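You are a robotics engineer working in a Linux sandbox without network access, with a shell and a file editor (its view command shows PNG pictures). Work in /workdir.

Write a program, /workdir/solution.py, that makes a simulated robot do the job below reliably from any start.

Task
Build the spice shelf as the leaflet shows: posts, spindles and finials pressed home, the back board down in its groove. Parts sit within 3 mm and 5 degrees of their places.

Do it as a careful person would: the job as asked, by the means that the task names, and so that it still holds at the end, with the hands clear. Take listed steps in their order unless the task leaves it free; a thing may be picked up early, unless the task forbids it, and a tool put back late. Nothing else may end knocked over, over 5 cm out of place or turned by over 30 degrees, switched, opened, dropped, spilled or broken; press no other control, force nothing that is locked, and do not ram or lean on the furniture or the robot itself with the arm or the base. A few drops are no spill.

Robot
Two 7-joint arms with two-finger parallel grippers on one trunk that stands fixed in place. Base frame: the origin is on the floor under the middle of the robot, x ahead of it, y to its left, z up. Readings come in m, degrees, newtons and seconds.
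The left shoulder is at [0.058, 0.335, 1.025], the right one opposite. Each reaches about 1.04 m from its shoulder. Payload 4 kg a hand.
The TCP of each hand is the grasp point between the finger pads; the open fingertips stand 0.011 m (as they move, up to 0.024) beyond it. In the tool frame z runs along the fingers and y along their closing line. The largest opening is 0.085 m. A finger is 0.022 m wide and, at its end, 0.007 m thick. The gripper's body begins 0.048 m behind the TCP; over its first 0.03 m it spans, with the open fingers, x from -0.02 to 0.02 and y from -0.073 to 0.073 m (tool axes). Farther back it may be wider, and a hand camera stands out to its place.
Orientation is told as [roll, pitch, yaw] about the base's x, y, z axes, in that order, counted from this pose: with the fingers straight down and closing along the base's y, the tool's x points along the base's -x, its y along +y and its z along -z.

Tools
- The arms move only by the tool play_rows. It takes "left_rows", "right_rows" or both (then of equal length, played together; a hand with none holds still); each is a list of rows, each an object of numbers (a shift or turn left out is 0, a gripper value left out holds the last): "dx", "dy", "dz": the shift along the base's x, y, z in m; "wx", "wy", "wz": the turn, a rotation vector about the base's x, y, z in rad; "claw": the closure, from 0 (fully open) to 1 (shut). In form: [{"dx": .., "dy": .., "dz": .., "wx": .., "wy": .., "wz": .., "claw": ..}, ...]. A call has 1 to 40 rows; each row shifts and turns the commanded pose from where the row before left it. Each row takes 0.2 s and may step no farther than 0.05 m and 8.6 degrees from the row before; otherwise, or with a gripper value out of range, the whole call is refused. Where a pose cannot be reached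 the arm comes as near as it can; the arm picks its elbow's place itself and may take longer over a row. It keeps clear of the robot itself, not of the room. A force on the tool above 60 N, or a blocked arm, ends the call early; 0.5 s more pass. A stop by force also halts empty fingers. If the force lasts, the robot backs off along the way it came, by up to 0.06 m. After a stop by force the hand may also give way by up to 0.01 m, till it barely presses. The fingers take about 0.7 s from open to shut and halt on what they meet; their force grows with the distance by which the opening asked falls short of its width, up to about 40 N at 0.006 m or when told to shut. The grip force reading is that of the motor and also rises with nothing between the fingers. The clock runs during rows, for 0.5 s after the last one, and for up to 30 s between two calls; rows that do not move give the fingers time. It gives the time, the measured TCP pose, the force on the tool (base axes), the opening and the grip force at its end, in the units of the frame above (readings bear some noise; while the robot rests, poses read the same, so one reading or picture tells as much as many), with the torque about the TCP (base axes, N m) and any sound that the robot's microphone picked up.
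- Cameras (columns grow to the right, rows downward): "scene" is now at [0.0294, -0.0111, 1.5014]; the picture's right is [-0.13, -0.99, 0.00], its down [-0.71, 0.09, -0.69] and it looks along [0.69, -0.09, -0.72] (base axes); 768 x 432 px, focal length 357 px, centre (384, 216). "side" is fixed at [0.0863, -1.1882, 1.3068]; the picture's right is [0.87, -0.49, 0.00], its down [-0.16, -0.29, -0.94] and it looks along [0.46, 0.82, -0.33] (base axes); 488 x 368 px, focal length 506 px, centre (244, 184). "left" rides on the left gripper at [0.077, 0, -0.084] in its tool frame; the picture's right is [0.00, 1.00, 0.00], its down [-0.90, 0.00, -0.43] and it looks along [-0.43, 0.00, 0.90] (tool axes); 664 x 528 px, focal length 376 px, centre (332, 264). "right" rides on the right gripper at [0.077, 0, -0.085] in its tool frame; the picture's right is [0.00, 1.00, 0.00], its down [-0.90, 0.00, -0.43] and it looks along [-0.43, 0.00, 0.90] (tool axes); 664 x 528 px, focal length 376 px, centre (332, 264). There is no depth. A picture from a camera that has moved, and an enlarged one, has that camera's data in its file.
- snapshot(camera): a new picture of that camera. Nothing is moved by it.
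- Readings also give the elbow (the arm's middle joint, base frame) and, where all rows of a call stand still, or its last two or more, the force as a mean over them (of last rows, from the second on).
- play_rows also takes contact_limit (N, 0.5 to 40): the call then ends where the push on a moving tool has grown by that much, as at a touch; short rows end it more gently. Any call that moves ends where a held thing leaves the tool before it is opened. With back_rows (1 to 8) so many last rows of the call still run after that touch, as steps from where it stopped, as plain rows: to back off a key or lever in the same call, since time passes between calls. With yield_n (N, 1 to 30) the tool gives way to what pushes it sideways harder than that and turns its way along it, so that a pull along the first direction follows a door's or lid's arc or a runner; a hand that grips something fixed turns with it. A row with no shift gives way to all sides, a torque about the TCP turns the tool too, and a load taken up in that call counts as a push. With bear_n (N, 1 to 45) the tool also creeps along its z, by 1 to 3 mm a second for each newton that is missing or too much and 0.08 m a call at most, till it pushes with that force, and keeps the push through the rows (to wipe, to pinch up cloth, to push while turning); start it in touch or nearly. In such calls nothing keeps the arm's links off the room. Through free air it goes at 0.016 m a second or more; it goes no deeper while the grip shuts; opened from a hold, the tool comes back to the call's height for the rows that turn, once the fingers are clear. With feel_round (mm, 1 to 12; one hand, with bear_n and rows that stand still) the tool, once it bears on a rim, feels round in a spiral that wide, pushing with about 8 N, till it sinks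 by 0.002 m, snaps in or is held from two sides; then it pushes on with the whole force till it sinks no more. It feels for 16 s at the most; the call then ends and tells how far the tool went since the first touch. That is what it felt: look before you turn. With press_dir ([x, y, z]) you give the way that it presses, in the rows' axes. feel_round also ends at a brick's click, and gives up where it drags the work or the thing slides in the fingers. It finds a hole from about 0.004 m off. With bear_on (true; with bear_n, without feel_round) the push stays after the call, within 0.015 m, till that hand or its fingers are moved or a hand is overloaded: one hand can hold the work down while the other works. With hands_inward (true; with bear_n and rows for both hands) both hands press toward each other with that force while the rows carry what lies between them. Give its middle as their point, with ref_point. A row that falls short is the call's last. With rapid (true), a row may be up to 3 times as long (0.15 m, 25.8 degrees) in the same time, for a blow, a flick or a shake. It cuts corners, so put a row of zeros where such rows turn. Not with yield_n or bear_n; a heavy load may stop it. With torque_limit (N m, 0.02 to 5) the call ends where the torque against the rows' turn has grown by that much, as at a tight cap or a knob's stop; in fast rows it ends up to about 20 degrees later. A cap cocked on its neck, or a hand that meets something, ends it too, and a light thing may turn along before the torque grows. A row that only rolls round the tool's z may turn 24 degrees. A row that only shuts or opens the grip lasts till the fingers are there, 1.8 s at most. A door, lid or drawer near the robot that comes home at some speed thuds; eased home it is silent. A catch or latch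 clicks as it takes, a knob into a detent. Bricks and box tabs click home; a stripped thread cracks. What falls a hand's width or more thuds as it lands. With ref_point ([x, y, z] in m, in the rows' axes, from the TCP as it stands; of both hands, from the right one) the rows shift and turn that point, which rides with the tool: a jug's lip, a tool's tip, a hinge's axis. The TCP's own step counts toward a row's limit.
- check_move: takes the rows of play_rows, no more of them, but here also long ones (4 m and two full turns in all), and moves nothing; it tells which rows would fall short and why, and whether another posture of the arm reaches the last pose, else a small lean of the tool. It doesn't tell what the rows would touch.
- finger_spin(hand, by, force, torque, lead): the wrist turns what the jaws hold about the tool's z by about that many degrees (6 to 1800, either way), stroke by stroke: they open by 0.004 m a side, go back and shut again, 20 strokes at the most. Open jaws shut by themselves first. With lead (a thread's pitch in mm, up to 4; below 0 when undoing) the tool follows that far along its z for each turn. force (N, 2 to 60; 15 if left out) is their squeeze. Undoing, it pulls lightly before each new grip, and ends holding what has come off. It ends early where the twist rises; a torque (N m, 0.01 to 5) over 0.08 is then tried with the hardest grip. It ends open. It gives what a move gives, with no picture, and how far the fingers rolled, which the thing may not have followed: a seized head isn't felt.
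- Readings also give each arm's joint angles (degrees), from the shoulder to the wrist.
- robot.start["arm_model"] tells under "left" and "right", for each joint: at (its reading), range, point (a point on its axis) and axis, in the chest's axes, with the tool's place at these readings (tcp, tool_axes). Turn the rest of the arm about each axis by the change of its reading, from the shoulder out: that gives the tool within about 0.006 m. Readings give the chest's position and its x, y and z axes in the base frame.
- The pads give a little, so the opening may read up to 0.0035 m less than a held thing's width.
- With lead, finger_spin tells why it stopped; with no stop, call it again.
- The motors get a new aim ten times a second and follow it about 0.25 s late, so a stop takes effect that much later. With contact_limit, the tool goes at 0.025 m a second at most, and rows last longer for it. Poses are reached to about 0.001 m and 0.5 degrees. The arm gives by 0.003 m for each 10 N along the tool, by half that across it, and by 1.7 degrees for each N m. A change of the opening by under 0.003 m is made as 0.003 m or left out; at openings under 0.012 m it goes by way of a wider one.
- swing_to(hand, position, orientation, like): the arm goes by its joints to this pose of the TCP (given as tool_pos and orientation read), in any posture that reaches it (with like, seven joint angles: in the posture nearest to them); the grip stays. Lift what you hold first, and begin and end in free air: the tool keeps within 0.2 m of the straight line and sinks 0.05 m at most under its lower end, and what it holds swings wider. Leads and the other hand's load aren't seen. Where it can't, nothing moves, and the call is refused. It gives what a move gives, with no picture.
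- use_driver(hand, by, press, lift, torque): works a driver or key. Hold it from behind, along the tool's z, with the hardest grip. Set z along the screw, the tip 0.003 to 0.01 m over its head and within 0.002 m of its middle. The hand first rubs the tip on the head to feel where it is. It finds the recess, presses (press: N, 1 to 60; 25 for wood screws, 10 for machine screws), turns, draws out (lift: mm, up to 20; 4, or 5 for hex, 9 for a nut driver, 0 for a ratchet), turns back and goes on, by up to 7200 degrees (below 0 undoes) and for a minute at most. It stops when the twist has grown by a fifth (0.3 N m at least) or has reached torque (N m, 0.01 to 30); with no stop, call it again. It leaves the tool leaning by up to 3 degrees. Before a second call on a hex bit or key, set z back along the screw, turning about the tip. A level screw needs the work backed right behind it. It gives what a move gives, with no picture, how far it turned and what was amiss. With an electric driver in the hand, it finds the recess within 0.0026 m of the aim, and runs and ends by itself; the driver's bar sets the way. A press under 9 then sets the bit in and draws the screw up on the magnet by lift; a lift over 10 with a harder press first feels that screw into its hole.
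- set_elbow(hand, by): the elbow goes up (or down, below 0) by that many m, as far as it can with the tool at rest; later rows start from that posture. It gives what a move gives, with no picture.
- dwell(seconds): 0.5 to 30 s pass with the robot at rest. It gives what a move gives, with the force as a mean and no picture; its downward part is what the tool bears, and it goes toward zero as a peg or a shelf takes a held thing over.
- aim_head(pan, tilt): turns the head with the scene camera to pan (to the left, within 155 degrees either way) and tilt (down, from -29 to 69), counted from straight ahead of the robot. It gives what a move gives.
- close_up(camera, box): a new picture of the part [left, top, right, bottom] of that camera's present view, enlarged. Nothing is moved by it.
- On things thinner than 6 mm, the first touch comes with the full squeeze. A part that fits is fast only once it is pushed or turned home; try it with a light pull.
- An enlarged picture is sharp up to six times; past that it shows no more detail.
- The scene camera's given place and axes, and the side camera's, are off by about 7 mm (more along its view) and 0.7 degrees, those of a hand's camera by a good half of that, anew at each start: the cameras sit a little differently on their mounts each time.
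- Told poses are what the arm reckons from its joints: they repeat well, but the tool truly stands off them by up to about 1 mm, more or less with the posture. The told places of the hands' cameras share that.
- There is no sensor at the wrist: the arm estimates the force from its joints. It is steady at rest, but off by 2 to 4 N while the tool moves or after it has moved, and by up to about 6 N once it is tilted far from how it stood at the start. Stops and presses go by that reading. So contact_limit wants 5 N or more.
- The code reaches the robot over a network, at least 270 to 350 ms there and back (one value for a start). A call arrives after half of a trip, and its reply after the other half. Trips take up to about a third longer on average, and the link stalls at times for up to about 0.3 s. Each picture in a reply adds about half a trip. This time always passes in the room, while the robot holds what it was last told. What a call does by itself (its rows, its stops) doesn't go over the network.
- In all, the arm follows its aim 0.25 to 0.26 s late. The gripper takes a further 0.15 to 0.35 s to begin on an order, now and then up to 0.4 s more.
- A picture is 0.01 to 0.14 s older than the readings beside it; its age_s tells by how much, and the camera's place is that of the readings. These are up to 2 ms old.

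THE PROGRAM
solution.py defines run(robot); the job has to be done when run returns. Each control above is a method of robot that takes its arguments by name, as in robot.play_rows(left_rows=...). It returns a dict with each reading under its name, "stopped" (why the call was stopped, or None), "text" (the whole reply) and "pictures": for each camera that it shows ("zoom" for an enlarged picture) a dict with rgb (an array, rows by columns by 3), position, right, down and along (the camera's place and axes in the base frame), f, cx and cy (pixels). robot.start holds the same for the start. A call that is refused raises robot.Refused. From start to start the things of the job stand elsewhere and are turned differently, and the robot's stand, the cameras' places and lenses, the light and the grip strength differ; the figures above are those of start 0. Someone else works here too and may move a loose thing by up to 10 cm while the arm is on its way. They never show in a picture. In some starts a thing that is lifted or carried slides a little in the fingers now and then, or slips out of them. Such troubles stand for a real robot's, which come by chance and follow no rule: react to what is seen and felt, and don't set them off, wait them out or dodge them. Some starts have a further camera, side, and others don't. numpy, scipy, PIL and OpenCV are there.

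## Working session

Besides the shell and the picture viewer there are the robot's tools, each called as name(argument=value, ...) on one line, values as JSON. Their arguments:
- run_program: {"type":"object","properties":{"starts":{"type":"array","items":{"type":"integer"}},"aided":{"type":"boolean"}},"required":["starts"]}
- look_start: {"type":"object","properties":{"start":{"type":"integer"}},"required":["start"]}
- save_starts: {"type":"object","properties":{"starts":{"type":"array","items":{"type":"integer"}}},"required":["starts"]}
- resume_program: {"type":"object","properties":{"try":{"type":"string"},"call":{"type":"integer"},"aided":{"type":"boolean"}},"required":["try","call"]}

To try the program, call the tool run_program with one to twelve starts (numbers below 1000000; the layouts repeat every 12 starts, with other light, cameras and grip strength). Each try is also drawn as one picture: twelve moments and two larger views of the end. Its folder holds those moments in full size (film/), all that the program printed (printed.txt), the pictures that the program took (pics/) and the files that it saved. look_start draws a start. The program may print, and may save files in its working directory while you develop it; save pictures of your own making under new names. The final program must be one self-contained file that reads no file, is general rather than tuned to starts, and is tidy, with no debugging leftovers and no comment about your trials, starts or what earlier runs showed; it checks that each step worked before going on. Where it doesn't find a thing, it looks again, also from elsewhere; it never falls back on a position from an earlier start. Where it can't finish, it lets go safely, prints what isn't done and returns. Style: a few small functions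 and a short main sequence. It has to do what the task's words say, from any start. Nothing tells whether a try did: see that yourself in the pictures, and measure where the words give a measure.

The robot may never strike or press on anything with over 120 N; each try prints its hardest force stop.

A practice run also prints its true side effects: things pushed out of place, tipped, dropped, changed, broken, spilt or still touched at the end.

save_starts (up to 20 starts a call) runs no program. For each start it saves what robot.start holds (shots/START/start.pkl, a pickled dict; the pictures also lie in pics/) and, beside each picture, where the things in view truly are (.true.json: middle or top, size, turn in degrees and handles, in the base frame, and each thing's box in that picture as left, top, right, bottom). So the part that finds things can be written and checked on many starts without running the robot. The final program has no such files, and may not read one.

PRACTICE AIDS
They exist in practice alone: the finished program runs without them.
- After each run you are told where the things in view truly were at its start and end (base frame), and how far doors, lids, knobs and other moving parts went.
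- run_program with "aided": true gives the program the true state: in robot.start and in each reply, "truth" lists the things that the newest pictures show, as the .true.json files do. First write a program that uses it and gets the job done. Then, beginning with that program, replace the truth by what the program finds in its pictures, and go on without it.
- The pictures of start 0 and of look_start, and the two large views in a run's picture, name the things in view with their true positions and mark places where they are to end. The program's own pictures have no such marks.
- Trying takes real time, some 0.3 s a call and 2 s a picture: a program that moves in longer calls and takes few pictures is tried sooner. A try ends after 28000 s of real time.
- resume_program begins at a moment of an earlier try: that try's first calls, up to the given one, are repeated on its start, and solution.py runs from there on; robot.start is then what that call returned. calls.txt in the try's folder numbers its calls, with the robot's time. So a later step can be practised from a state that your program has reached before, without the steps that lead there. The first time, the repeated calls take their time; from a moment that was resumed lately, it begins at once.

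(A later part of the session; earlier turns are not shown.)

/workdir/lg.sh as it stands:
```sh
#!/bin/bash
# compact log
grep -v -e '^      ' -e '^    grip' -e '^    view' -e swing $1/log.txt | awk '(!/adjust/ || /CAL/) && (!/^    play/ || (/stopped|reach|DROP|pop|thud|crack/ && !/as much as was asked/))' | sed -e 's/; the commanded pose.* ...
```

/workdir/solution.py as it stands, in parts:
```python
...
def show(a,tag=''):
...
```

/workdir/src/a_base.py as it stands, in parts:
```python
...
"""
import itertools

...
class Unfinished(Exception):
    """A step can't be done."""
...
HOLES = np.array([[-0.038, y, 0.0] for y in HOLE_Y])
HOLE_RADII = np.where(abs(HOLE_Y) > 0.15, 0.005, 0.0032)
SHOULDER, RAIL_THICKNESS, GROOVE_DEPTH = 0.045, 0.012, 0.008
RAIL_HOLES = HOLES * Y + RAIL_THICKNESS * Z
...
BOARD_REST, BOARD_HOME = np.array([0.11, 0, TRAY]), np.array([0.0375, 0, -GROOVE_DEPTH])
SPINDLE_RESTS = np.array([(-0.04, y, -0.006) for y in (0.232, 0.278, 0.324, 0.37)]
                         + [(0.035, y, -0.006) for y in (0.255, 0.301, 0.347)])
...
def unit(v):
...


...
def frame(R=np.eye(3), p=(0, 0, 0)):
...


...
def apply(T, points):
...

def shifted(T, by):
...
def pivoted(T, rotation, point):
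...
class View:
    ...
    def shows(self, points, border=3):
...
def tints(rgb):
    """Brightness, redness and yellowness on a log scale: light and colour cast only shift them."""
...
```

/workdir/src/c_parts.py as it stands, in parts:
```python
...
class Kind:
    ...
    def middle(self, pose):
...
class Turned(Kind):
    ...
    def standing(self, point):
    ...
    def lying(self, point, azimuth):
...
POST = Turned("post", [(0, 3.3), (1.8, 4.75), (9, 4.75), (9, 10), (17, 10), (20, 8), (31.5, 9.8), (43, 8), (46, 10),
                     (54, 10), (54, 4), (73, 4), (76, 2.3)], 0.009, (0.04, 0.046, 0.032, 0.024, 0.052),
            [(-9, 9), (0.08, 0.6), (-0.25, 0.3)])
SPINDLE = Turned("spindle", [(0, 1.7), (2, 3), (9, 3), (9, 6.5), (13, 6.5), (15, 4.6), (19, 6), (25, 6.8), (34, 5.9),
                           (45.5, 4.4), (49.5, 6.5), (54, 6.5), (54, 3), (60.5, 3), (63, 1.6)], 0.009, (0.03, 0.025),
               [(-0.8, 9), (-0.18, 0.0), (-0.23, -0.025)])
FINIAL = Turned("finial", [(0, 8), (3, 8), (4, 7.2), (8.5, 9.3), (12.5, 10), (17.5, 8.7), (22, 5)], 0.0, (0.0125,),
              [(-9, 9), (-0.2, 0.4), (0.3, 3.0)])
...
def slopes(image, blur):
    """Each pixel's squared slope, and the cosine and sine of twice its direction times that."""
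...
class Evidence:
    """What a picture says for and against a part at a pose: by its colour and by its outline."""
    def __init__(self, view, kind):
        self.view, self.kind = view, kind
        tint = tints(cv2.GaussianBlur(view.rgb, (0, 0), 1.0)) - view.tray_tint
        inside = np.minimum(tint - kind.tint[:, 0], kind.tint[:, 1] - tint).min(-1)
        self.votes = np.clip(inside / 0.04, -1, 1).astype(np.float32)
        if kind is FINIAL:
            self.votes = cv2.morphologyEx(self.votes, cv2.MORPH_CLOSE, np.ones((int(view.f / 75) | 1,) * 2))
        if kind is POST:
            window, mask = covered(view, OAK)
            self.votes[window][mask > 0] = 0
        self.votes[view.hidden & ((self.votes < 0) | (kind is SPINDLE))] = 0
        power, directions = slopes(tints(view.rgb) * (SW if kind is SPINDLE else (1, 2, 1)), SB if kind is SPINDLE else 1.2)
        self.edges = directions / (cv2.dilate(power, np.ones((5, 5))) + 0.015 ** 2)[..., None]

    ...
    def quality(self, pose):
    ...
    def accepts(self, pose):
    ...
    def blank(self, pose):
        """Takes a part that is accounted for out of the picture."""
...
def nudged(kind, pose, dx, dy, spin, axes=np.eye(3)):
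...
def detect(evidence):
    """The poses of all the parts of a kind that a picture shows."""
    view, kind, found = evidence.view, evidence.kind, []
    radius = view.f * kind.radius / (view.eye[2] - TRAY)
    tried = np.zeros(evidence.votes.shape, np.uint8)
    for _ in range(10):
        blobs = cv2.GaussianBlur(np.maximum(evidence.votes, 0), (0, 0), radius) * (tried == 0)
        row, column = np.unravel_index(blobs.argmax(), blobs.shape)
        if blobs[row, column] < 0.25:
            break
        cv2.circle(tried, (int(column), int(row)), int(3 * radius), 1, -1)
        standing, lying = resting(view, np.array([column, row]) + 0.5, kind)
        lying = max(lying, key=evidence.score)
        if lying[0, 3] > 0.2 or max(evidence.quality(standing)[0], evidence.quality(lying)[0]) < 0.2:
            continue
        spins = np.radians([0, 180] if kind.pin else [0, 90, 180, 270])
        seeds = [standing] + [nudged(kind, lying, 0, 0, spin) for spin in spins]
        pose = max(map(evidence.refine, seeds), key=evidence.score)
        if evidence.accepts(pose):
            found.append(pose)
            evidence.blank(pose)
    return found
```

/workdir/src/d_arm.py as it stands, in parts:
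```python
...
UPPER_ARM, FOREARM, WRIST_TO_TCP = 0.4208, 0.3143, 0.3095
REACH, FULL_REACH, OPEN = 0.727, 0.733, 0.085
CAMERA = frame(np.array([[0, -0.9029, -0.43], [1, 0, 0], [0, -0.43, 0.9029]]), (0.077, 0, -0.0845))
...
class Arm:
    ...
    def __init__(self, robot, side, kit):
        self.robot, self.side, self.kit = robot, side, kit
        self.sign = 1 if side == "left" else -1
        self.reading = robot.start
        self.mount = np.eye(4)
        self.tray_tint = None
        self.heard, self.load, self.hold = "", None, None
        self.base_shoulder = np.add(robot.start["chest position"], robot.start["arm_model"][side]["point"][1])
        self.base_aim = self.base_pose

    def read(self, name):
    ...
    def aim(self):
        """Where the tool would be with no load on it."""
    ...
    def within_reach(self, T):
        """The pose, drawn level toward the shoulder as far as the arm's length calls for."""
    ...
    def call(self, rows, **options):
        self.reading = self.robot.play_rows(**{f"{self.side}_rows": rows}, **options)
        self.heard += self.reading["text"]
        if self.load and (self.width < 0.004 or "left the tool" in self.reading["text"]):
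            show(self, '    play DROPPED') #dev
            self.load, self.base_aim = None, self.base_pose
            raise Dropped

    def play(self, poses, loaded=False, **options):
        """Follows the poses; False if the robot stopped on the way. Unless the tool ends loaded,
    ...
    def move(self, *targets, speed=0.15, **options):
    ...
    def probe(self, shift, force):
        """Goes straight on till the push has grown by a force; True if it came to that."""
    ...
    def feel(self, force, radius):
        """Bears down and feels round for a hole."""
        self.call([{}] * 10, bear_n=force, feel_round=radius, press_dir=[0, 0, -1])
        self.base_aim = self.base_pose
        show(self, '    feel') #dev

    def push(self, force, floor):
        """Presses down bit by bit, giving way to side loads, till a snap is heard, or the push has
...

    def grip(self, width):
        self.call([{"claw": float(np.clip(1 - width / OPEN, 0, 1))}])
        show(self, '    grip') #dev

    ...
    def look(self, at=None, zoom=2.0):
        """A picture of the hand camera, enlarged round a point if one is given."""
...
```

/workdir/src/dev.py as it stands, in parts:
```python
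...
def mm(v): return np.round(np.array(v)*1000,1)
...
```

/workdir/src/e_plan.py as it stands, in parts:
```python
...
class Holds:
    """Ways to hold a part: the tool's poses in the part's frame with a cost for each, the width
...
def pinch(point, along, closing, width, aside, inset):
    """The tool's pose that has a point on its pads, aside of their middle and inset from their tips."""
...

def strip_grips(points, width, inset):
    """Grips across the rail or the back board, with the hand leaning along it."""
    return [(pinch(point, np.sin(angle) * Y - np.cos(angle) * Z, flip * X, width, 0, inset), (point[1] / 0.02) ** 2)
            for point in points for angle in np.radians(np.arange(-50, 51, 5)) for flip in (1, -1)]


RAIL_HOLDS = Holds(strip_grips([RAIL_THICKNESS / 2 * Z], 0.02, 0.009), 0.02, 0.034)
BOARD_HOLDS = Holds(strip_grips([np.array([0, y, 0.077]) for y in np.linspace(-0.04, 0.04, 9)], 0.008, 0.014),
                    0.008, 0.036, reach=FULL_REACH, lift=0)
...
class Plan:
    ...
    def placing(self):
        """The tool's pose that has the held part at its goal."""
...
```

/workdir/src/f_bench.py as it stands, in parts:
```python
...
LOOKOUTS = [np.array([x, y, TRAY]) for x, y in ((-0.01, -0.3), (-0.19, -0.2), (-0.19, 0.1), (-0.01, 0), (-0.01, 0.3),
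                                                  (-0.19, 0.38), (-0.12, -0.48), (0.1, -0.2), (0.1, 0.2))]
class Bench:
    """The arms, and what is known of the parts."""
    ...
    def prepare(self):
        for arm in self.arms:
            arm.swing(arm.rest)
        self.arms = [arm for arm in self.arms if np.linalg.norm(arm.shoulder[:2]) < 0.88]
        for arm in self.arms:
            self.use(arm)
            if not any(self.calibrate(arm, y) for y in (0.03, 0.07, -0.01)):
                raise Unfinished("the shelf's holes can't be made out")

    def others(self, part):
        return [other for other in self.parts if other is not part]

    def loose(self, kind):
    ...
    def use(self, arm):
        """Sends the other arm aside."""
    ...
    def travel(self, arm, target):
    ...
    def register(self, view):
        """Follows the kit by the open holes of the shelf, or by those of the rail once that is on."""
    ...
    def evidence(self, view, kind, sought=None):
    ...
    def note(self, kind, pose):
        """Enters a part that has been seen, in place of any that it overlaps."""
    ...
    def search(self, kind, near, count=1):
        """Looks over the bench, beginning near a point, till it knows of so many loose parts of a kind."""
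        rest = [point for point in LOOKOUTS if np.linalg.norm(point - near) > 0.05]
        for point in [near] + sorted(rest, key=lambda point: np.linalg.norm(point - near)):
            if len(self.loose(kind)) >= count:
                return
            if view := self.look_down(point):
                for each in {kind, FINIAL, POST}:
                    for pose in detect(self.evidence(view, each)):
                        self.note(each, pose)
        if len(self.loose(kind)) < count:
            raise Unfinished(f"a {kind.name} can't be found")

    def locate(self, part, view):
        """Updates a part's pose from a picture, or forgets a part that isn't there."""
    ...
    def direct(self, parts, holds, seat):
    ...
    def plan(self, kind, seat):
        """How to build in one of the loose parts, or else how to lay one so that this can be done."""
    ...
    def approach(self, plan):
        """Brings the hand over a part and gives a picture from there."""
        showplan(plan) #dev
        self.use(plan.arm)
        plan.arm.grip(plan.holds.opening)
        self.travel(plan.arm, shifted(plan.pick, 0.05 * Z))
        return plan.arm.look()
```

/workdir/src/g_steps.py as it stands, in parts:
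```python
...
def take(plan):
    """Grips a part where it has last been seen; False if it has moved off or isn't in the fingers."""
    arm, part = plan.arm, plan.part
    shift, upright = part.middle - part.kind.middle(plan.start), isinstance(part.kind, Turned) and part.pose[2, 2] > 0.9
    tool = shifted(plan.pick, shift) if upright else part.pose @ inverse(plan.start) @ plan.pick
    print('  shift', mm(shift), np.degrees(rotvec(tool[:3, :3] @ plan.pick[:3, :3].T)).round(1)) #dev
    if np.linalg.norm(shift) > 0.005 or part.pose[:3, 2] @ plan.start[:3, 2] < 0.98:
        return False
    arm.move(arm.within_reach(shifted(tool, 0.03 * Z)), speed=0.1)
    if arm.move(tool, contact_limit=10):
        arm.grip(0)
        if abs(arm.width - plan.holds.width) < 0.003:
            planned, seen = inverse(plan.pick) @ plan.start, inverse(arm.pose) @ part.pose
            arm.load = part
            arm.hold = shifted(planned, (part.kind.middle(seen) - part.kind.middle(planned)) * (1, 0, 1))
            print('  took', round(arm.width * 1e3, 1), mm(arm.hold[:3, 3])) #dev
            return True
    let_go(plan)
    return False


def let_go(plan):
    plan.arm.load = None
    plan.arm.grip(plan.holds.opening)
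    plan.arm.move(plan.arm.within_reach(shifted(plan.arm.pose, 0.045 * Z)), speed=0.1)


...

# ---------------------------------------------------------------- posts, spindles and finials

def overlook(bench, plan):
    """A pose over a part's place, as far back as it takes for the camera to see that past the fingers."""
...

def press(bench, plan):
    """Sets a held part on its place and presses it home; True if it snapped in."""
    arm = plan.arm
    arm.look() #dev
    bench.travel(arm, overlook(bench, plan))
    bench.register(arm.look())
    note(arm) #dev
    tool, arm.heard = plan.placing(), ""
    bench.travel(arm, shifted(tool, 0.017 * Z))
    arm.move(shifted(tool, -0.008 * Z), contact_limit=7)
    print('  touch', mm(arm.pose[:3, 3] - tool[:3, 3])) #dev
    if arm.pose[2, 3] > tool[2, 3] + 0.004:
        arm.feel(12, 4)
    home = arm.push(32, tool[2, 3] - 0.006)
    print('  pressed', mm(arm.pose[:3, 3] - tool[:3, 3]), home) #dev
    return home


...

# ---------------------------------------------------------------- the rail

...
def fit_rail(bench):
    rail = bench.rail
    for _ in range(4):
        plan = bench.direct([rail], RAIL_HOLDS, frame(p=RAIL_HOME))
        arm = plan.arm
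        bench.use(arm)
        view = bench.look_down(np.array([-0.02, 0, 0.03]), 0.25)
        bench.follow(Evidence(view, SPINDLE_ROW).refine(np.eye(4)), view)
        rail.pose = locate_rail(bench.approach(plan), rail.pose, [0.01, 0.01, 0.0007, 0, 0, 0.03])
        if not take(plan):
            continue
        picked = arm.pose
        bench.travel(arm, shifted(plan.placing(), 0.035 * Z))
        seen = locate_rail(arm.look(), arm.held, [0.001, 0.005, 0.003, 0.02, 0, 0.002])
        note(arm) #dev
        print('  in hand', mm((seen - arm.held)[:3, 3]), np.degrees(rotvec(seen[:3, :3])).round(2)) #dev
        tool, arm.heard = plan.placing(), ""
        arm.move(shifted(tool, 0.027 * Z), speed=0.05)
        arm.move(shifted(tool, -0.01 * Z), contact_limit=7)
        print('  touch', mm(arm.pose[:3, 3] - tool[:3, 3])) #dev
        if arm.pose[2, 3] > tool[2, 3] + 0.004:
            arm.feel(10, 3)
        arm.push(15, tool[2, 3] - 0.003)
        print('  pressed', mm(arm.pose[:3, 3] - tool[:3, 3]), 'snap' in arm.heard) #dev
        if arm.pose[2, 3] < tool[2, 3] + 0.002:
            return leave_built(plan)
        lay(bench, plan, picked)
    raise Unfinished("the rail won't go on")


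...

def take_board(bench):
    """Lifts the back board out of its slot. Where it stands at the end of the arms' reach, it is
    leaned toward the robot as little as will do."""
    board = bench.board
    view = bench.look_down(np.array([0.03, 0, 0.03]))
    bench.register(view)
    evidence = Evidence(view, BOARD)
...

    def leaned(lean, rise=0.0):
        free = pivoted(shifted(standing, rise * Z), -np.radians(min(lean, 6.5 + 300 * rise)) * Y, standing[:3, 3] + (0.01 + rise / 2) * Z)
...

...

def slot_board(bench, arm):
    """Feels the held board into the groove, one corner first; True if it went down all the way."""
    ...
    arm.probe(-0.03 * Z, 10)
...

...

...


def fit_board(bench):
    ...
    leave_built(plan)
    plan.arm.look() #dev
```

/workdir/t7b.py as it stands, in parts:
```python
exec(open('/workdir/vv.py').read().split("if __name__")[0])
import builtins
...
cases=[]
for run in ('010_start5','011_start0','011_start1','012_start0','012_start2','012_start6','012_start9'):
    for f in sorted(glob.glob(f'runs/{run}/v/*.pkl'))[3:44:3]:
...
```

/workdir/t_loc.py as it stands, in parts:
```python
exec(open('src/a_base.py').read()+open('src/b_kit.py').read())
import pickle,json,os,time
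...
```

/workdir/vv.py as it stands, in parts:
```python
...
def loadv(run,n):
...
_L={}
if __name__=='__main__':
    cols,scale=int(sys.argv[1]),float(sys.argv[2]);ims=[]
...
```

View /workdir/pics/a.png

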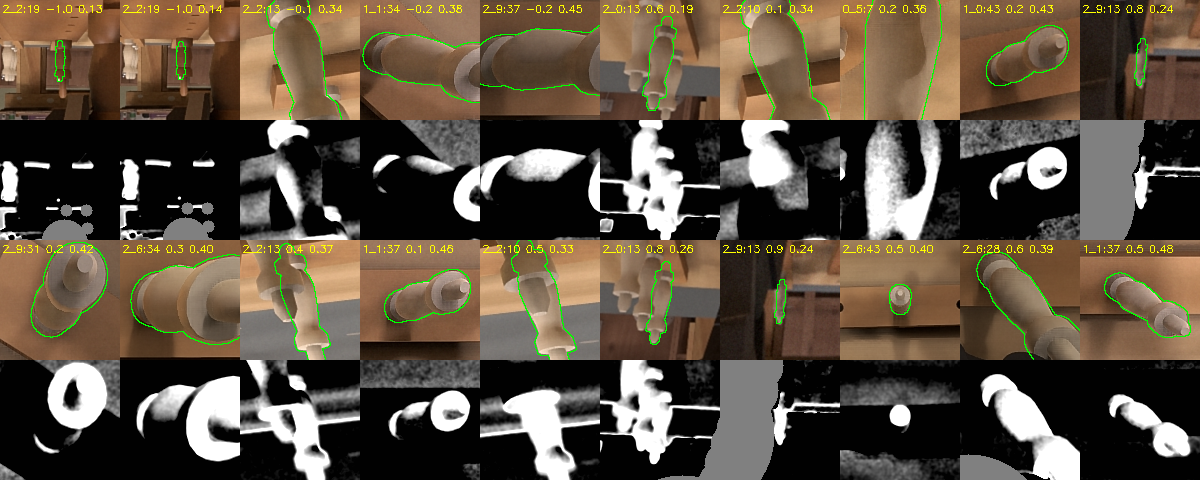

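```bash
cd /workdir; python3 - <<'E'
def sub(fn,a,b):
    s=open(fn).read();assert a in s,(fn,a);open(fn,'w').write(s.replace(a,b,1))
C='src/c_parts.py'
sub(C,"        power, directions = slopes(tints(view.rgb) * (SW if kind is SPINDLE else (1, 2, 1)), SB if kind is SPINDLE else 1.2)",
"        weights, blur = ((0.5, 3, 3), 1.6) if kind is SPINDLE else ((1, 2, 1), 1.2)\n        power, directions = slopes(tints(view.rgb) * weights, blur)")
E
cat > t8.py <<'E'
exec(open('/workdir/vv.py').read().split("if __name__")[0])
import builtins
L=[]
print=lambda *a,**k:L.append(a)
for run,ns in (('012_start6',list(range(36,45))+[23,7,8]),('012_start2',(7,8,9,3,6,20)),('012_start9',(7,8,9,1,4,21))):
    for n in ns:
        v=loadv(run,n)
        if v.tray_tint is None: continue
        L.clear();ps=detect(Evidence(v,SPINDLE))
        builtins.print(run[-1],n,' '.join('%s%s%.1f/%.2f'%(a[2][:2].round().astype(int),'S' if a[3][2]>.9 else 'L',a[4],a[5]) for a in L if a[5]>.27).replace('  ',' '))
E
python3 t8.py
```

```text
6 36 
6 37 
6 38 [-37 -38]S0.9/0.58 [-38 -80]S0.9/0.54 [ -38 -120]S0.9/0.49
6 39 
6 40 
6 41 [-37 40]S0.8/0.58 [-37 80]S0.9/0.54 [-37 -41]S0.7/0.55 [-37  0]S0.7/0.57
6 42 
6 43 [-38 78]S0.6/0.54
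6 44 
6 23 [ 35 348]S0.8/0.55 [-51 374]S0.9/0.48 [ 35 302]S0.7/0.47
6 7 
6 8 
2 7 
2 8 
2 9 
2 3 
2 6 
2 20 [ 35 254]S0.9/0.57 [-40 323]S0.9/0.60 [-40 277]S0.9/0.62 [ 35 300]S0.9/0.53 [-40 370]S0.8/0.51 [ 35 347]S0.8/0.51 [-40 231]S0.6/0.55
9 7 [198 -59]L0.4/0.54
9 8 [198 -60]L0.4/0.52 [198 -61]L0.4/0.51
9 9 
9 21 [-40 379]S0.8/0.43 [ 36 255]S0.9/0.60 [-40 278]S0.9/0.65 [ 36 301]S0.8/0.56 [-40 232]S0.7/0.59 [ 36 348]S0.6/0.50 [-40 324]S0.9/0.63
```

```bash
cd /workdir; python3 - <<'E'
def sub(fn,a,b):
    s=open(fn).read();assert a in s,(fn,a);open(fn,'w').write(s.replace(a,b,1))
C='src/c_parts.py';G='src/g_steps.py';D='src/d_arm.py';F='src/f_bench.py'
sub(C,'''    view, kind, found = evidence.view, evidence.kind, []
''','''    view, kind, found = evidence.view, evidence.kind, []

    def consider(seeds):
        pose = max(map(evidence.refine, seeds), key=evidence.score)
        if evidence.accepts(pose):
            found.append(pose)
            evidence.blank(pose)

    for rest in SPINDLE_RESTS[view.shows(SPINDLE_RESTS)] if kind is SPINDLE else []:
        consider([kind.standing(rest)])
''')
sub(C,'''        if lying[0, 3] > 0.2 or max(evidence.quality(standing)[0], evidence.quality(lying)[0]) < 0.2:
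            continue
        spins = np.radians([0, 180] if kind.pin else [0, 90, 180, 270])
        seeds = [standing] + [nudged(kind, lying, 0, 0, spin) for spin in spins]
        pose = max(map(evidence.refine, seeds), key=evidence.score)
        if evidence.accepts(pose):
            found.append(pose)
            evidence.blank(pose)
''','''        x, y, _ = kind.middle(lying)
        if (x < 0.17 or abs(y) > 0.3) and max(evidence.quality(standing)[0], evidence.quality(lying)[0]) > 0.2:
            spins = np.radians([0, 180] if kind.pin else [0, 90, 180, 270])
            consider([standing] + [nudged(kind, lying, 0, 0, spin) for spin in spins])
''')
s=open(G).read()
i=s.index('    def leaned(lean');j=s.index('def slot_board')
s=s[:i]+'''    for lean in np.radians([0, 3] + list(np.arange(5, 11, 0.25))):
        free = pivoted(standing, -min(lean, FREE_LEAN) * Y, standing[:3, 3] + 0.01 * Z)
        board.pose = pivoted(free, -max(lean - FREE_LEAN, 0) * Y, apply(free, 0.075 * Z))
        if plan := bench.direct([board], BOARD_HOLDS, frame(p=BOARD_HOME)):
            break
    else:
        raise Unfinished("the back board is out of reach")
    print('  lean', np.degrees(lean)) #dev
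    bench.approach(plan)
    if take(plan) and plan.arm.pull(0.026 * free[:3, 2], 12):
        return plan
    let_go(plan)
    return None


'''+s[j:]
s=s.replace('''def take_board(bench):''','''FREE_LEAN = np.radians(5)


def take_board(bench):''')
open(G,'w').write(s)
sub(D,'''    def grip(self, width):''','''    def pull(self, shift, force):
        """Draws the load upward bit by bit, on a straight line however the arm gives; False if it sticks."""
        start, free = self.pose[:3, 3], self.force
        for _ in range(20):
            done = (self.pose[2, 3] - start[2]) / shift[2]
            astray = self.pose[:3, 3] - start - done * shift
            print('      pull', (self.force - free).round(1), round(done, 2), mm(astray), mm(self.aim[:3, 3] - self.pose[:3, 3]), round(self.width * 1e3, 1), self.read('joint angles')[3]) #dev
            if done >= 1 or (free - self.force)[2] > force:
                break
            self.play([shifted(self.aim, 0.004 * unit(shift) - astray)] * 3, loaded=True)
        self.play([self.pose] * 3)
        return done >= 1

    def grip(self, width):''')
sub(D,"0.727, 0.733, 0.085","0.727, 0.736, 0.085")
E
cat > exp8.py <<'E'

def run(robot):
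    import traceback
    global FREE_LEAN, BOARD_HOLDS
    n = int(os.getcwd().split('start')[-1]) // 12
    fl, z, inset = [(5, .077, .014), (5, .082, .01), (6.5, .082, .01), (3.5, .082, .01)][n]
    FREE_LEAN = np.radians(fl)
    BOARD_HOLDS = Holds(strip_grips([np.array([0, y, z]) for y in np.linspace(-0.04, 0.04, 9)], 0.008, inset), 0.008, 0.036, reach=FULL_REACH, lift=0)
    try:
        b = Bench(robot)
        b.prepare()
        fit_board(b)
        b.use(None)
    except Exception:
        print(traceback.format_exc())
E
./build.sh exp8.py
```

```text
(no output)
```

run_program(starts=[6,18,30,42], aided=true)

```text
start 6: the program ran to its end; ended at 122 s after 46 calls; force stops 0; side effects: none; picture: runs/013_start6/film.png
truly, at the start (base frame, m): gallery rail middle [0.605, 0.02, 0.77], turned -90.0 degrees; arched back board middle [0.825, 0.02, 0.796], turned -90.0 degrees; turned spindle middle [0.675, 0.39, 0.786], turned -90.0 degrees; turned spindle middle [0.675, 0.344, 0.786], turned -90.0 degrees; turned spindle middle [0.675, 0.298, 0.786], turned -90.0 degrees; turned spindle middle [0.675, 0.252, 0.786], turned -90.0 degrees; turned spindle middle [0.75, 0.367, 0.786], turned -90.0 degrees; turned spindle middle [0.75, 0.321, 0.786], turned -90.0 degrees; turned spindle middle [0.75, 0.275, 0.786], turned -90.0 degrees; corner post middle [0.84, -0.182, 0.762], turned -32.0 degrees; brass finial middle [0.584, -0.2, 0.763], turned -177.0 degrees; corner post middle [0.761, -0.362, 0.762], turned 52.0 degrees; brass finial middle [0.622, -0.21, 0.763], turned 71.0 degrees
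truly, at the end (base frame, m): gallery rail middle [0.605, 0.02, 0.77], turned -90.0 degrees; arched back board middle [0.753, 0.021, 0.804], turned -90.0 degrees; turned spindle middle [0.675, 0.39, 0.786], turned -90.0 degrees; turned spindle middle [0.675, 0.344, 0.786], turned -90.0 degrees; turned spindle middle [0.675, 0.298, 0.786], turned -90.0 degrees; turned spindle middle [0.675, 0.252, 0.786], turned -90.0 degrees; turned spindle middle [0.75, 0.367, 0.786], turned -90.0 degrees; turned spindle middle [0.75, 0.321, 0.786], turned -90.0 degrees; turned spindle middle [0.75, 0.275, 0.786], turned -90.0 degrees; corner post middle [0.836, -0.192, 0.762], turned -116.0 degrees; brass finial middle [0.584, -0.2, 0.763], turned -177.0 degrees; corner post middle [0.759, -0.352, 0.762], turned 99.0 degrees; brass finial middle [0.622, -0.21, 0.763], turned 71.0 degrees

start 18: the program ran to its end; ended at 120 s after 46 calls; force stops 0; side effects: none; picture: runs/013_start18/film.png
truly, at the start (base frame, m): gallery rail middle [0.605, 0.02, 0.77], turned -90.0 degrees; arched back board middle [0.825, 0.02, 0.796], turned -90.0 degrees; turned spindle middle [0.675, 0.39, 0.786], turned -90.0 degrees; turned spindle middle [0.675, 0.344, 0.786], turned -90.0 degrees; turned spindle middle [0.675, 0.298, 0.786], turned -90.0 degrees; turned spindle middle [0.675, 0.252, 0.786], turned -90.0 degrees; turned spindle middle [0.75, 0.367, 0.786], turned -90.0 degrees; turned spindle middle [0.75, 0.321, 0.786], turned -90.0 degrees; turned spindle middle [0.75, 0.275, 0.786], turned -90.0 degrees; corner post middle [0.84, -0.182, 0.762], turned -32.0 degrees; brass finial middle [0.584, -0.2, 0.763], turned -177.0 degrees; corner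 post middle [0.761, -0.362, 0.762], turned 52.0 degrees; brass finial middle [0.622, -0.21, 0.763], turned 71.0 degrees; oak shelf board middle [0.715, 0.02, 0.761], turned -90.0 degrees; shelf kit board middle [0.715, 0.02, 0.756], turned -90.0 degrees
truly, at the end (base frame, m): gallery rail middle [0.605, 0.02, 0.77], turned -90.0 degrees; arched back board middle [0.753, 0.021, 0.804], turned -90.0 degrees; turned spindle middle [0.675, 0.39, 0.786], turned -90.0 degrees; turned spindle middle [0.675, 0.344, 0.786], turned -90.0 degrees; turned spindle middle [0.675, 0.298, 0.786], turned -90.0 degrees; turned spindle middle [0.675, 0.252, 0.786], turned -90.0 degrees; turned spindle middle [0.75, 0.367, 0.786], turned -90.0 degrees; turned spindle middle [0.75, 0.321, 0.786], turned -90.0 degrees; turned spindle middle [0.75, 0.275, 0.786], turned -90.0 degrees; corner post middle [0.836, -0.192, 0.762], turned -116.0 degrees; brass finial middle [0.584, -0.2, 0.763], turned -177.0 degrees; corner post middle [0.759, -0.352, 0.762], turned 99.0 degrees; brass finial middle [0.622, -0.21, 0.763], turned 71.0 degrees

start 30: the program ran to its end; ended at 119 s after 46 calls; force stops 0; side effects: none; picture: runs/013_start30/film.png
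truly, at the start (base frame, m): gallery rail middle [0.605, 0.02, 0.77], turned -90.0 degrees; arched back board middle [0.825, 0.02, 0.796], turned -90.0 degrees; turned spindle middle [0.675, 0.39, 0.786], turned -90.0 degrees; turned spindle middle [0.675, 0.344, 0.786], turned -90.0 degrees; turned spindle middle [0.675, 0.298, 0.786], turned -90.0 degrees; turned spindle middle [0.675, 0.252, 0.786], turned -90.0 degrees; turned spindle middle [0.75, 0.367, 0.786], turned -90.0 degrees; turned spindle middle [0.75, 0.321, 0.786], turned -90.0 degrees; turned spindle middle [0.75, 0.275, 0.786], turned -90.0 degrees; corner post middle [0.84, -0.182, 0.762], turned -32.0 degrees; brass finial middle [0.584, -0.2, 0.763], turned -177.0 degrees; corner post middle [0.761, -0.362, 0.762], turned 52.0 degrees; brass finial middle [0.622, -0.21, 0.763], turned 71.0 degrees; oak shelf board middle [0.715, 0.02, 0.761], turned -90.0 degrees; shelf kit board middle [0.715, 0.02, 0.756], turned -90.0 degrees
truly, at the end (base frame, m): gallery rail middle [0.604, 0.02, 0.77], turned -90.0 degrees; arched back board middle [0.752, 0.021, 0.804], turned -90.0 degrees; turned spindle middle [0.673, 0.39, 0.786], turned -90.0 degrees; turned spindle middle [0.673, 0.344, 0.786], turned -90.0 degrees; turned spindle middle [0.673, 0.298, 0.786], turned -90.0 degrees; turned spindle middle [0.673, 0.252, 0.786], turned -90.0 degrees; turned spindle middle [0.748, 0.367, 0.786], turned -90.0 degrees; turned spindle middle [0.748, 0.321, 0.786], turned -90.0 degrees; turned spindle middle [0.748, 0.275, 0.786], turned -90.0 degrees; corner post middle [0.835, -0.191, 0.762], turned -116.0 degrees; brass finial middle [0.583, -0.2, 0.763], turned -177.0 degrees; corner post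 middle [0.759, -0.352, 0.762], turned 99.0 degrees; brass finial middle [0.621, -0.21, 0.763], turned 71.0 degrees

start 42: the program ran to its end; ended at 119 s after 46 calls; force stops 0; side effects: none; picture: runs/013_start42/film.png
truly, at the start (base frame, m): gallery rail middle [0.605, 0.02, 0.77], turned -90.0 degrees; arched back board middle [0.825, 0.02, 0.796], turned -90.0 degrees; turned spindle middle [0.675, 0.39, 0.786], turned -90.0 degrees; turned spindle middle [0.675, 0.344, 0.786], turned -90.0 degrees; turned spindle middle [0.675, 0.298, 0.786], turned -90.0 degrees; turned spindle middle [0.675, 0.252, 0.786], turned -90.0 degrees; turned spindle middle [0.75, 0.367, 0.786], turned -90.0 degrees; turned spindle middle [0.75, 0.321, 0.786], turned -90.0 degrees; turned spindle middle [0.75, 0.275, 0.786], turned -90.0 degrees; corner post middle [0.84, -0.182, 0.762], turned -32.0 degrees; brass finial middle [0.584, -0.2, 0.763], turned -177.0 degrees; corner post middle [0.761, -0.362, 0.762], turned 52.0 degrees; brass finial middle [0.622, -0.21, 0.763], turned 71.0 degrees; oak shelf board middle [0.715, 0.02, 0.761], turned -90.0 degrees; shelf kit board middle [0.715, 0.02, 0.756], turned -90.0 degrees
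truly, at the end (base frame, m): gallery rail middle [0.605, 0.02, 0.77], turned -90.0 degrees; arched back board middle [0.753, 0.021, 0.804], turned -90.0 degrees; turned spindle middle [0.675, 0.39, 0.786], turned -90.0 degrees; turned spindle middle [0.675, 0.344, 0.786], turned -90.0 degrees; turned spindle middle [0.675, 0.298, 0.786], turned -90.0 degrees; turned spindle middle [0.675, 0.252, 0.786], turned -90.0 degrees; turned spindle middle [0.75, 0.367, 0.786], turned -90.0 degrees; turned spindle middle [0.75, 0.321, 0.786], turned -90.0 degrees; turned spindle middle [0.75, 0.275, 0.786], turned -90.0 degrees; corner post middle [0.836, -0.192, 0.762], turned -116.0 degrees; brass finial middle [0.584, -0.2, 0.763], turned -177.0 degrees; corner post middle [0.759, -0.352, 0.762], turned 99.0 degrees; brass finial middle [0.622, -0.21, 0.763], turned 71.0 degrees
```

```bash
cd /workdir; for s in 6 18 30 42; do echo == $s; ./lg.sh runs/013_start$s | cut -c1-700 | sed 's/.*;board/board/' ; grep -e pull runs/013_start$s/log.txt | sed -e 's/  */ /g;s/\[ /[/g;s/ pull//' | head -9; done
```

```text
== 6
board [110.3 -0.2 -18. ] [0. 0. 0.08];lean 7.250000000000001
PLAN back board left direct w8 cost 8.3 part [109. -0. 22.] [-0.13 0. 0.99] ;pick 45 az -83 | place 45 az -90 ;shift [-0. -0. 0.];took 8.0 [-26.9 0. 92.7];flat [0.5 0. -0.6];inhand 9 [0 0 -2] tilt 6;wall 1.5;depth [37.5 0.9 -9.9] [-0.5 -0. 0.12];
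 [0. 0. 0.] 0.0 [0. 0. 0.] [1.2 -0.1 0.1] 8.0 10.1
 [-0.2 -0.7 -4.1] 0.1 [-0.2 -0.8 0. ] [1.3 0.7 1.5] 8.0 10.3
 [-2.3 0.8 -2.2] 0.33 [0.3 0.9 0. ] [1.2 -0.2 -0.5] 8.0 10.5
 [-1.4 0.5 -3.2] 0.44 [0.5 0.5 0. ] [0.6 -0.7 0.8] 8.0 10.4
 [0.3 0.4 -2.2] 0.62 [0.4 -0.5 0. ] [0.2 -0.2 0. ] 8.0 11.9
 [-0.2 0.6 -2.7] 0.75 [0.7 -0.6 0. ] [-0.5 0.4 0.5] 8.0 12.2
 [1.2 0.5 -1.4] 0.95 [-0.5 1.1 0. ] [0.1 -0.7 -0.7] 8.0 13.9
 [1. 0.5 -1.9] 1.08 [0.5 -0.3 -0. ] [-0.5 -0.4 0.1] 8.0 12.5
== 18
board [110. -0.3 -18. ] [0. 0. -0.01];lean 7.0
PLAN back board left direct w8 cost 8.3 part [109. -0. 21.] [-0.12 0. 0.99] ;pick 45 az -83 | place 45 az -90 ;shift;took 8.1 [-29.7 -0. 100. ];flat [0.7 -0.1 -0.1];inhand 9 [-1 1 0] tilt 6;wall 2.2;depth [37.5 0.7 -9.9] [-0.5 0.14 0.15];
 [0. 0. 0.] 0.0 [0. 0. 0.] [1.2 -0.2 -0.1] 8.1 9.1
 [1.2 0.2 -2. ] 0.14 [0.4 0.4 0. ] [0.7 -0.6 0.3] 8.1 9.2
 [-0.2 -1. -1.4] 0.31 [0.6 0.2 0. ] [0.2 -0.8 -0. ] 8.1 9.1
 [1.9 0.5 -1.7] 0.44 [0.3 -0.3 0. ] [-0.2 -0.5 0.5] 8.1 11.2
 [2.5 -0.9 0.8] 0.62 [0.4 0.1 0. ] [-0.5 -0.6 -0.2] 8.1 11.4
 [0.9 -0.8 -0.9] 0.76 [-0.6 -0.3 0. ] [0.1 -0.3 0. ] 8.1 12.6
 [1.3 -0.2 0.5] 0.94 [0.6 0.3 0. ] [-0.5 -0.6 -0.5] 8.1 11.4
 [2.3 -0.7 0.4] 1.07 [-0.5 -0.2 -0. ] [-0.1 -0.4 0.1] 8.1 12.7
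== 30
board [110. -0.5 -18. ] [0. 0. 0.04];lean 6.75
PLAN back board left direct w8 cost 6.5 part [107. -0. 21.] [-0.12 0. 0.99] ;pick 45 az -83 | place 45 az -90 ;shift [-0. 0. -0.];took 8.0 [-36.3 0. 92.5];flat [-0.1 0.3 -0.5];inhand 9 [-2 1 -1] tilt 6;wall 0.4;depth [37.8 -0.2 -9.6] [-0.4 0.42 0.29];
 [0. 0. 0.] 0.0 [0. 0. 0.] [-0.5 -0. -0.7] 8.0 9.9
 [2.7 -0.9 -4.8] 0.0 [-0.1 -0. 0. ] [-0.9 -0. 3.3] 8.0 10.3
 [4.6 -1.6 -8.5] 0.01 [-0.3 -0. 0. ] [-1. -0. 6.9] 8.0 10.2
 [5.6 -1.5 -9.9] 0.03 [-1. 0.3 0. ] [-0.4 -0.3 10.4] 8.0 10.3
 [-2.1 0.5 -3. ] 0.6 [0.5 -0.3 -0. ] [0.4 0. -0.4] 8.0 9.2
 [-1. 0.4 -3.4] 0.78 [0.9 0.2 0. ] [-0.5 -0.2 -0.9] 8.0 9.1
 [-0.6 0.3 -2.7] 0.95 [-0.7 0.1 0. ] [0.3 -0.3 -1.5] 8.0 11.8
 [-1.2 0.1 -2.6] 1.09 [0.2 -0.5 0. ] [0. 0.2 -1. ] 8.0 10.2
== 42
board [110.1 -0.4 -18. ] [0. 0. 0.07];lean 7.499999999999999
PLAN back board left direct w8 cost 8.3 part [111. -0. 22.] [-0.13 0. 0.99] ;pick 45 az -82 | place 45 az -90 ;shift [0. 0. -0.];took 7.9 [-29.8 -0. 100.5];flat [0.7 -0.5 -0.6];inhand 9 [-1 0 -1] tilt 6;wall 1.1;depth [37.8 0.5 -9.9] [-0.4 -0.21 -0. ];
 [0. 0. 0.] 0.0 [0. 0. 0.] [1.8 0.2 0.1] 7.9 11.1
 [0.2 -0.5 -2.8] 0.1 [-0.3 -0.8 0. ] [2.1 1. 1.6] 7.9 10.7
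 [-1.9 -0.2 -0.9] 0.31 [0.5 0. 0. ] [1.7 1. 0.1] 7.9 9.0
 [-0.2 -0.3 -1.7] 0.43 [0.4 0.6 0. ] [1.2 0.4 0.9] 7.9 10.2
 [1.4 -1.8 -3. ] 0.62 [0.4 0.2 0. ] [0.9 0.2 0.1] 7.9 11.4
 [3.1 -1.6 -2.2] 0.76 [1.6 0.6 0. ] [-0.7 -0.4 0.3] 7.9 11.9
 [3.7 -1.7 -2.2] 0.91 [-0.3 -1. 0. ] [-0.5 0.6 0.5] 7.9 13.7
 [2.7 -1.5 -2.8] 1.09 [-0.2 0.5 0. ] [-0.3 0.1 -0.3] 7.9 13.6
```

```bash
cd /workdir; python3 - <<'E'
def sub(fn,a,b):
    s=open(fn).read();assert a in s,(fn,a);open(fn,'w').write(s.replace(a,b,1))
A='src/a_base.py';C='src/c_parts.py';G='src/g_steps.py';D='src/d_arm.py';F='src/f_bench.py';P='src/e_plan.py'
sub(A,"0.045, 0.012, 0.008","0.045, 0.012, 0.01")
sub(G,"FREE_LEAN = np.radians(5)","FREE_LEAN = np.radians(4.25)")
sub(P,"np.array([0, y, 0.077]) for y in np.linspace(-0.04, 0.04, 9)], 0.008, 0.014)","np.array([0, y, 0.079]) for y in np.linspace(-0.04, 0.04, 9)], 0.008, 0.013)")
sub(P,'''def strip_grips(''','''def top_holds(kind):
    """The shut fingers' ends on the top of a part."""
    rated = [(pinch(kind.length * Z, -np.sin(angle) * X - np.cos(angle) * Z, Y, 0, 0, 0), (angle / 0.1) ** 2)
             for angle in np.radians([0, 5, 10, 15])]
    return Holds(rated, 0, 0, range(0, 360, 10))


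def strip_grips(''')
sub(D,'''        """Bears down and feels round for a hole."""''','''        """Bears down and feels round for a hole; True if it found one."""''')
sub(D,'''        show(self, '    feel') #dev
''','''        show(self, '    feel') #dev
        return "it sank" in self.reading["text"] or "snap" in self.reading["text"]
''')
sub(D,'''self.heard, self.load, self.hold = "", None, None''','''self.heard, self.load, self.hold, self.picked = "", None, None, None''')
sub(F,'''        """Looks over the bench, beginning near a point, till it knows of so many loose parts of a kind."""''',
'''        """Looks over the bench, beginning near a point, till it knows of so many loose parts of a kind."""''')
sub(F,'''            if len(self.loose(kind)) >= count:
                return
''','''            if len(self.loose(kind)) >= count:
                break
''')
sub(F,'''        if len(self.loose(kind)) < count:
            raise Unfinished(f"a {kind.name} can't be found")
''','''        return len(self.loose(kind)) >= count
''')
sub(F,'''                raise Unfinished("the shelf's holes can't be made out")
''','''                raise Unfinished("the shelf's holes can't be made out")
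        for kind in (POST, FINIAL):
            self.search(kind, LOOKOUTS[0], 2)
        for p in self.parts[9:]: print('FOUND', p.kind.name, mm(p.kind.middle(p.pose)), p.pose[:3,2].round(2)) #dev
''')
s=open(G).read()
i=s.index('def press(bench');j=s.index('# ---------------------------------------------------------------- the rail')
s=s[:i]+'''def enter(bench, plan, radius):
    """Brings the held part into its hole or onto its pin, feeling round if need be; True if it is there."""
    arm = plan.arm
    arm.look() #dev
    bench.travel(arm, overlook(bench, plan))
    bench.register(arm.look())
    note(arm) #dev
    tool, arm.heard = plan.placing(), ""
    bench.travel(arm, shifted(tool, 0.017 * Z))
    arm.move(shifted(tool, -0.008 * Z), contact_limit=7)
    print('  touch', mm(arm.pose[:3, 3] - tool[:3, 3])) #dev
    return arm.pose[2, 3] < tool[2, 3] + 0.004 or arm.feel(10, radius)


def tamp(bench, part):
    """Presses a part home from above with the shut fingers; True if it is."""
    plan = bench.direct([part], top_holds(part.kind), part.pose)
    if plan is None:
        return False
    arm, top = plan.arm, plan.pick[2, 3]
    bench.approach(plan)
    arm.heard = ""
    arm.move(shifted(plan.pick, 0.012 * Z), speed=0.07)
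    arm.move(shifted(plan.pick, -0.006 * Z), contact_limit=7)
    print('  tamp', mm(arm.pose[:3, 3] - plan.pick[:3, 3])) #dev
    home = arm.push(35, top - 0.003) or abs(arm.pose[2, 3] - top) < 0.002
    print('  tamped', mm(arm.pose[:3, 3] - plan.pick[:3, 3]), 'snap' in arm.heard) #dev
    arm.move(arm.within_reach(shifted(arm.pose, 0.03 * Z)), speed=0.1)
    return home


def press(bench, plan):
    """Presses the held part home, and from above if it slides in the fingers; True if it is home."""
    if not any(enter(bench, plan, radius) for radius in (4, 8)):
        put_back(bench, plan.arm)
        return False
    snapped = plan.arm.push(30, plan.placing()[2, 3] - 0.0025)
    print('  pressed', mm((plan.arm.pose - plan.placing())[:3, 3]), snapped) #dev
    leave_built(plan)
    return snapped or tamp(bench, plan.part)


def fit_turned(bench, kind, point):
    """Finds a post, spindle or finial and presses it home at a point."""
    seat, near = kind.standing(point), LOOKOUTS[0]
    for _ in range(12):
        if not bench.search(kind, near):
            raise Unfinished(f"a {kind.name} can't be found")
        plan = bench.plan(kind, seat)
        near = plan.part.middle * (1, 1, 0)
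        try:
            if not (bench.locate(plan.part, bench.approach(plan)) and take(plan)):
                continue
            if plan.goal is not seat:
                lay(bench, plan.arm, plan.placing())
            elif press(bench, plan):
                return
            else:
                bench.parts.remove(plan.part)
        except Dropped:
            bench.parts.remove(plan.part)
            near = plan.arm.pose[:3, 3] * (1, 1, 0)
    raise Unfinished(f"a {kind.name} won't go in")


'''+s[j:]
i=s.index('def let_go(');j=s.index('# ---------------------------------------------------------------- posts, spindles')
s=s[:i]+'''def let_go(arm):
    arm.load = None
    arm.grip(min(arm.width + 0.012, OPEN))
    arm.move(arm.within_reach(shifted(arm.pose, 0.045 * Z)), speed=0.1)


def lay(bench, arm, tool):
    """Sets the held part down with the tool at a pose."""
    bench.travel(arm, shifted(tool, 0.025 * Z))
    arm.move(tool, contact_limit=6)
    arm.load.pose = tool @ arm.hold
    let_go(arm)


def put_back(bench, arm):
    lay(bench, arm, arm.picked)


def leave_built(plan):
    plan.part.built, plan.part.pose = True, plan.goal
    let_go(plan.arm)


'''+s[j:]
s=s.replace("            arm.load = part\n","            arm.load, arm.picked = part, arm.pose\n")
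s=s.replace("    let_go(plan)\n    return False","    arm.grip(plan.holds.opening)\n    arm.move(arm.within_reach(shifted(arm.pose, 0.045 * Z)), speed=0.1)\n    return False")
s=s.replace("        picked = arm.pose\n","").replace("        lay(bench, plan, picked)","        put_back(bench, arm)")
s=s.replace('''    if take(plan) and plan.arm.pull(0.026 * free[:3, 2], 12):
        return plan
    let_go(plan)
    return None
''','''    if take(plan):
        if plan.arm.pull(0.026 * free[:3, 2], 12):
            return plan
        let_go(plan.arm)
    board.pose = standing
    return None
''')
s=s.replace("    plan.arm.look() #dev\n","")
open(G,'w').write(s)
E
cat > src/h_main.py <<'E'


# ---------------------------------------------------------------- the job

STEPS = ([("the corner posts", fit_turned, POST, hole) for hole in HOLES[[8, 0]]]
         + [("the spindles", fit_turned, SPINDLE, hole) for hole in HOLES[1:8]]
         + [("the rail", fit_rail)]
         + [("the finials", fit_turned, FINIAL, hole + (SHOULDER + RAIL_THICKNESS) * Z) for hole in HOLES[[8, 0]]]
         + [("the back board", fit_board)])


def clear_hands(bench):
    """Sets down whatever is still held, and takes the hands away."""
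    arm = bench.busy
    if arm and arm.load is bench.board:
        arm.probe(-0.15 * Z, 6)
        let_go(arm)
    elif arm and arm.load:
        put_back(bench, arm)
    bench.use(None)


def run(robot):
    bench, steps = None, list(STEPS)
    try:
        bench = Bench(robot)
        bench.prepare()
        while steps:
            _, step, *arguments = steps[0]
            step(bench, *arguments)
            steps.pop(0)
        print("The shelf is built.")
    except (Unfinished, Dropped, robot.Refused) as trouble:
        print(f"Stopped: {trouble}. Not done: {', '.join(dict.fromkeys(step[0] for step in steps))}.")
    if bench:
        with contextlib.suppress(Unfinished, Dropped, robot.Refused):
            clear_hands(bench)
E
sed -i 's/^import itertools/import contextlib\nimport itertools/' src/a_base.py; sed -i 's/            raise Dropped$/            raise Dropped("a part slipped out of the fingers")/' src/d_arm.py
./build.sh; python3 -m pyflakes solution.py 2>&1 | head
```

```text
python3.13: No module named pyflakes
```

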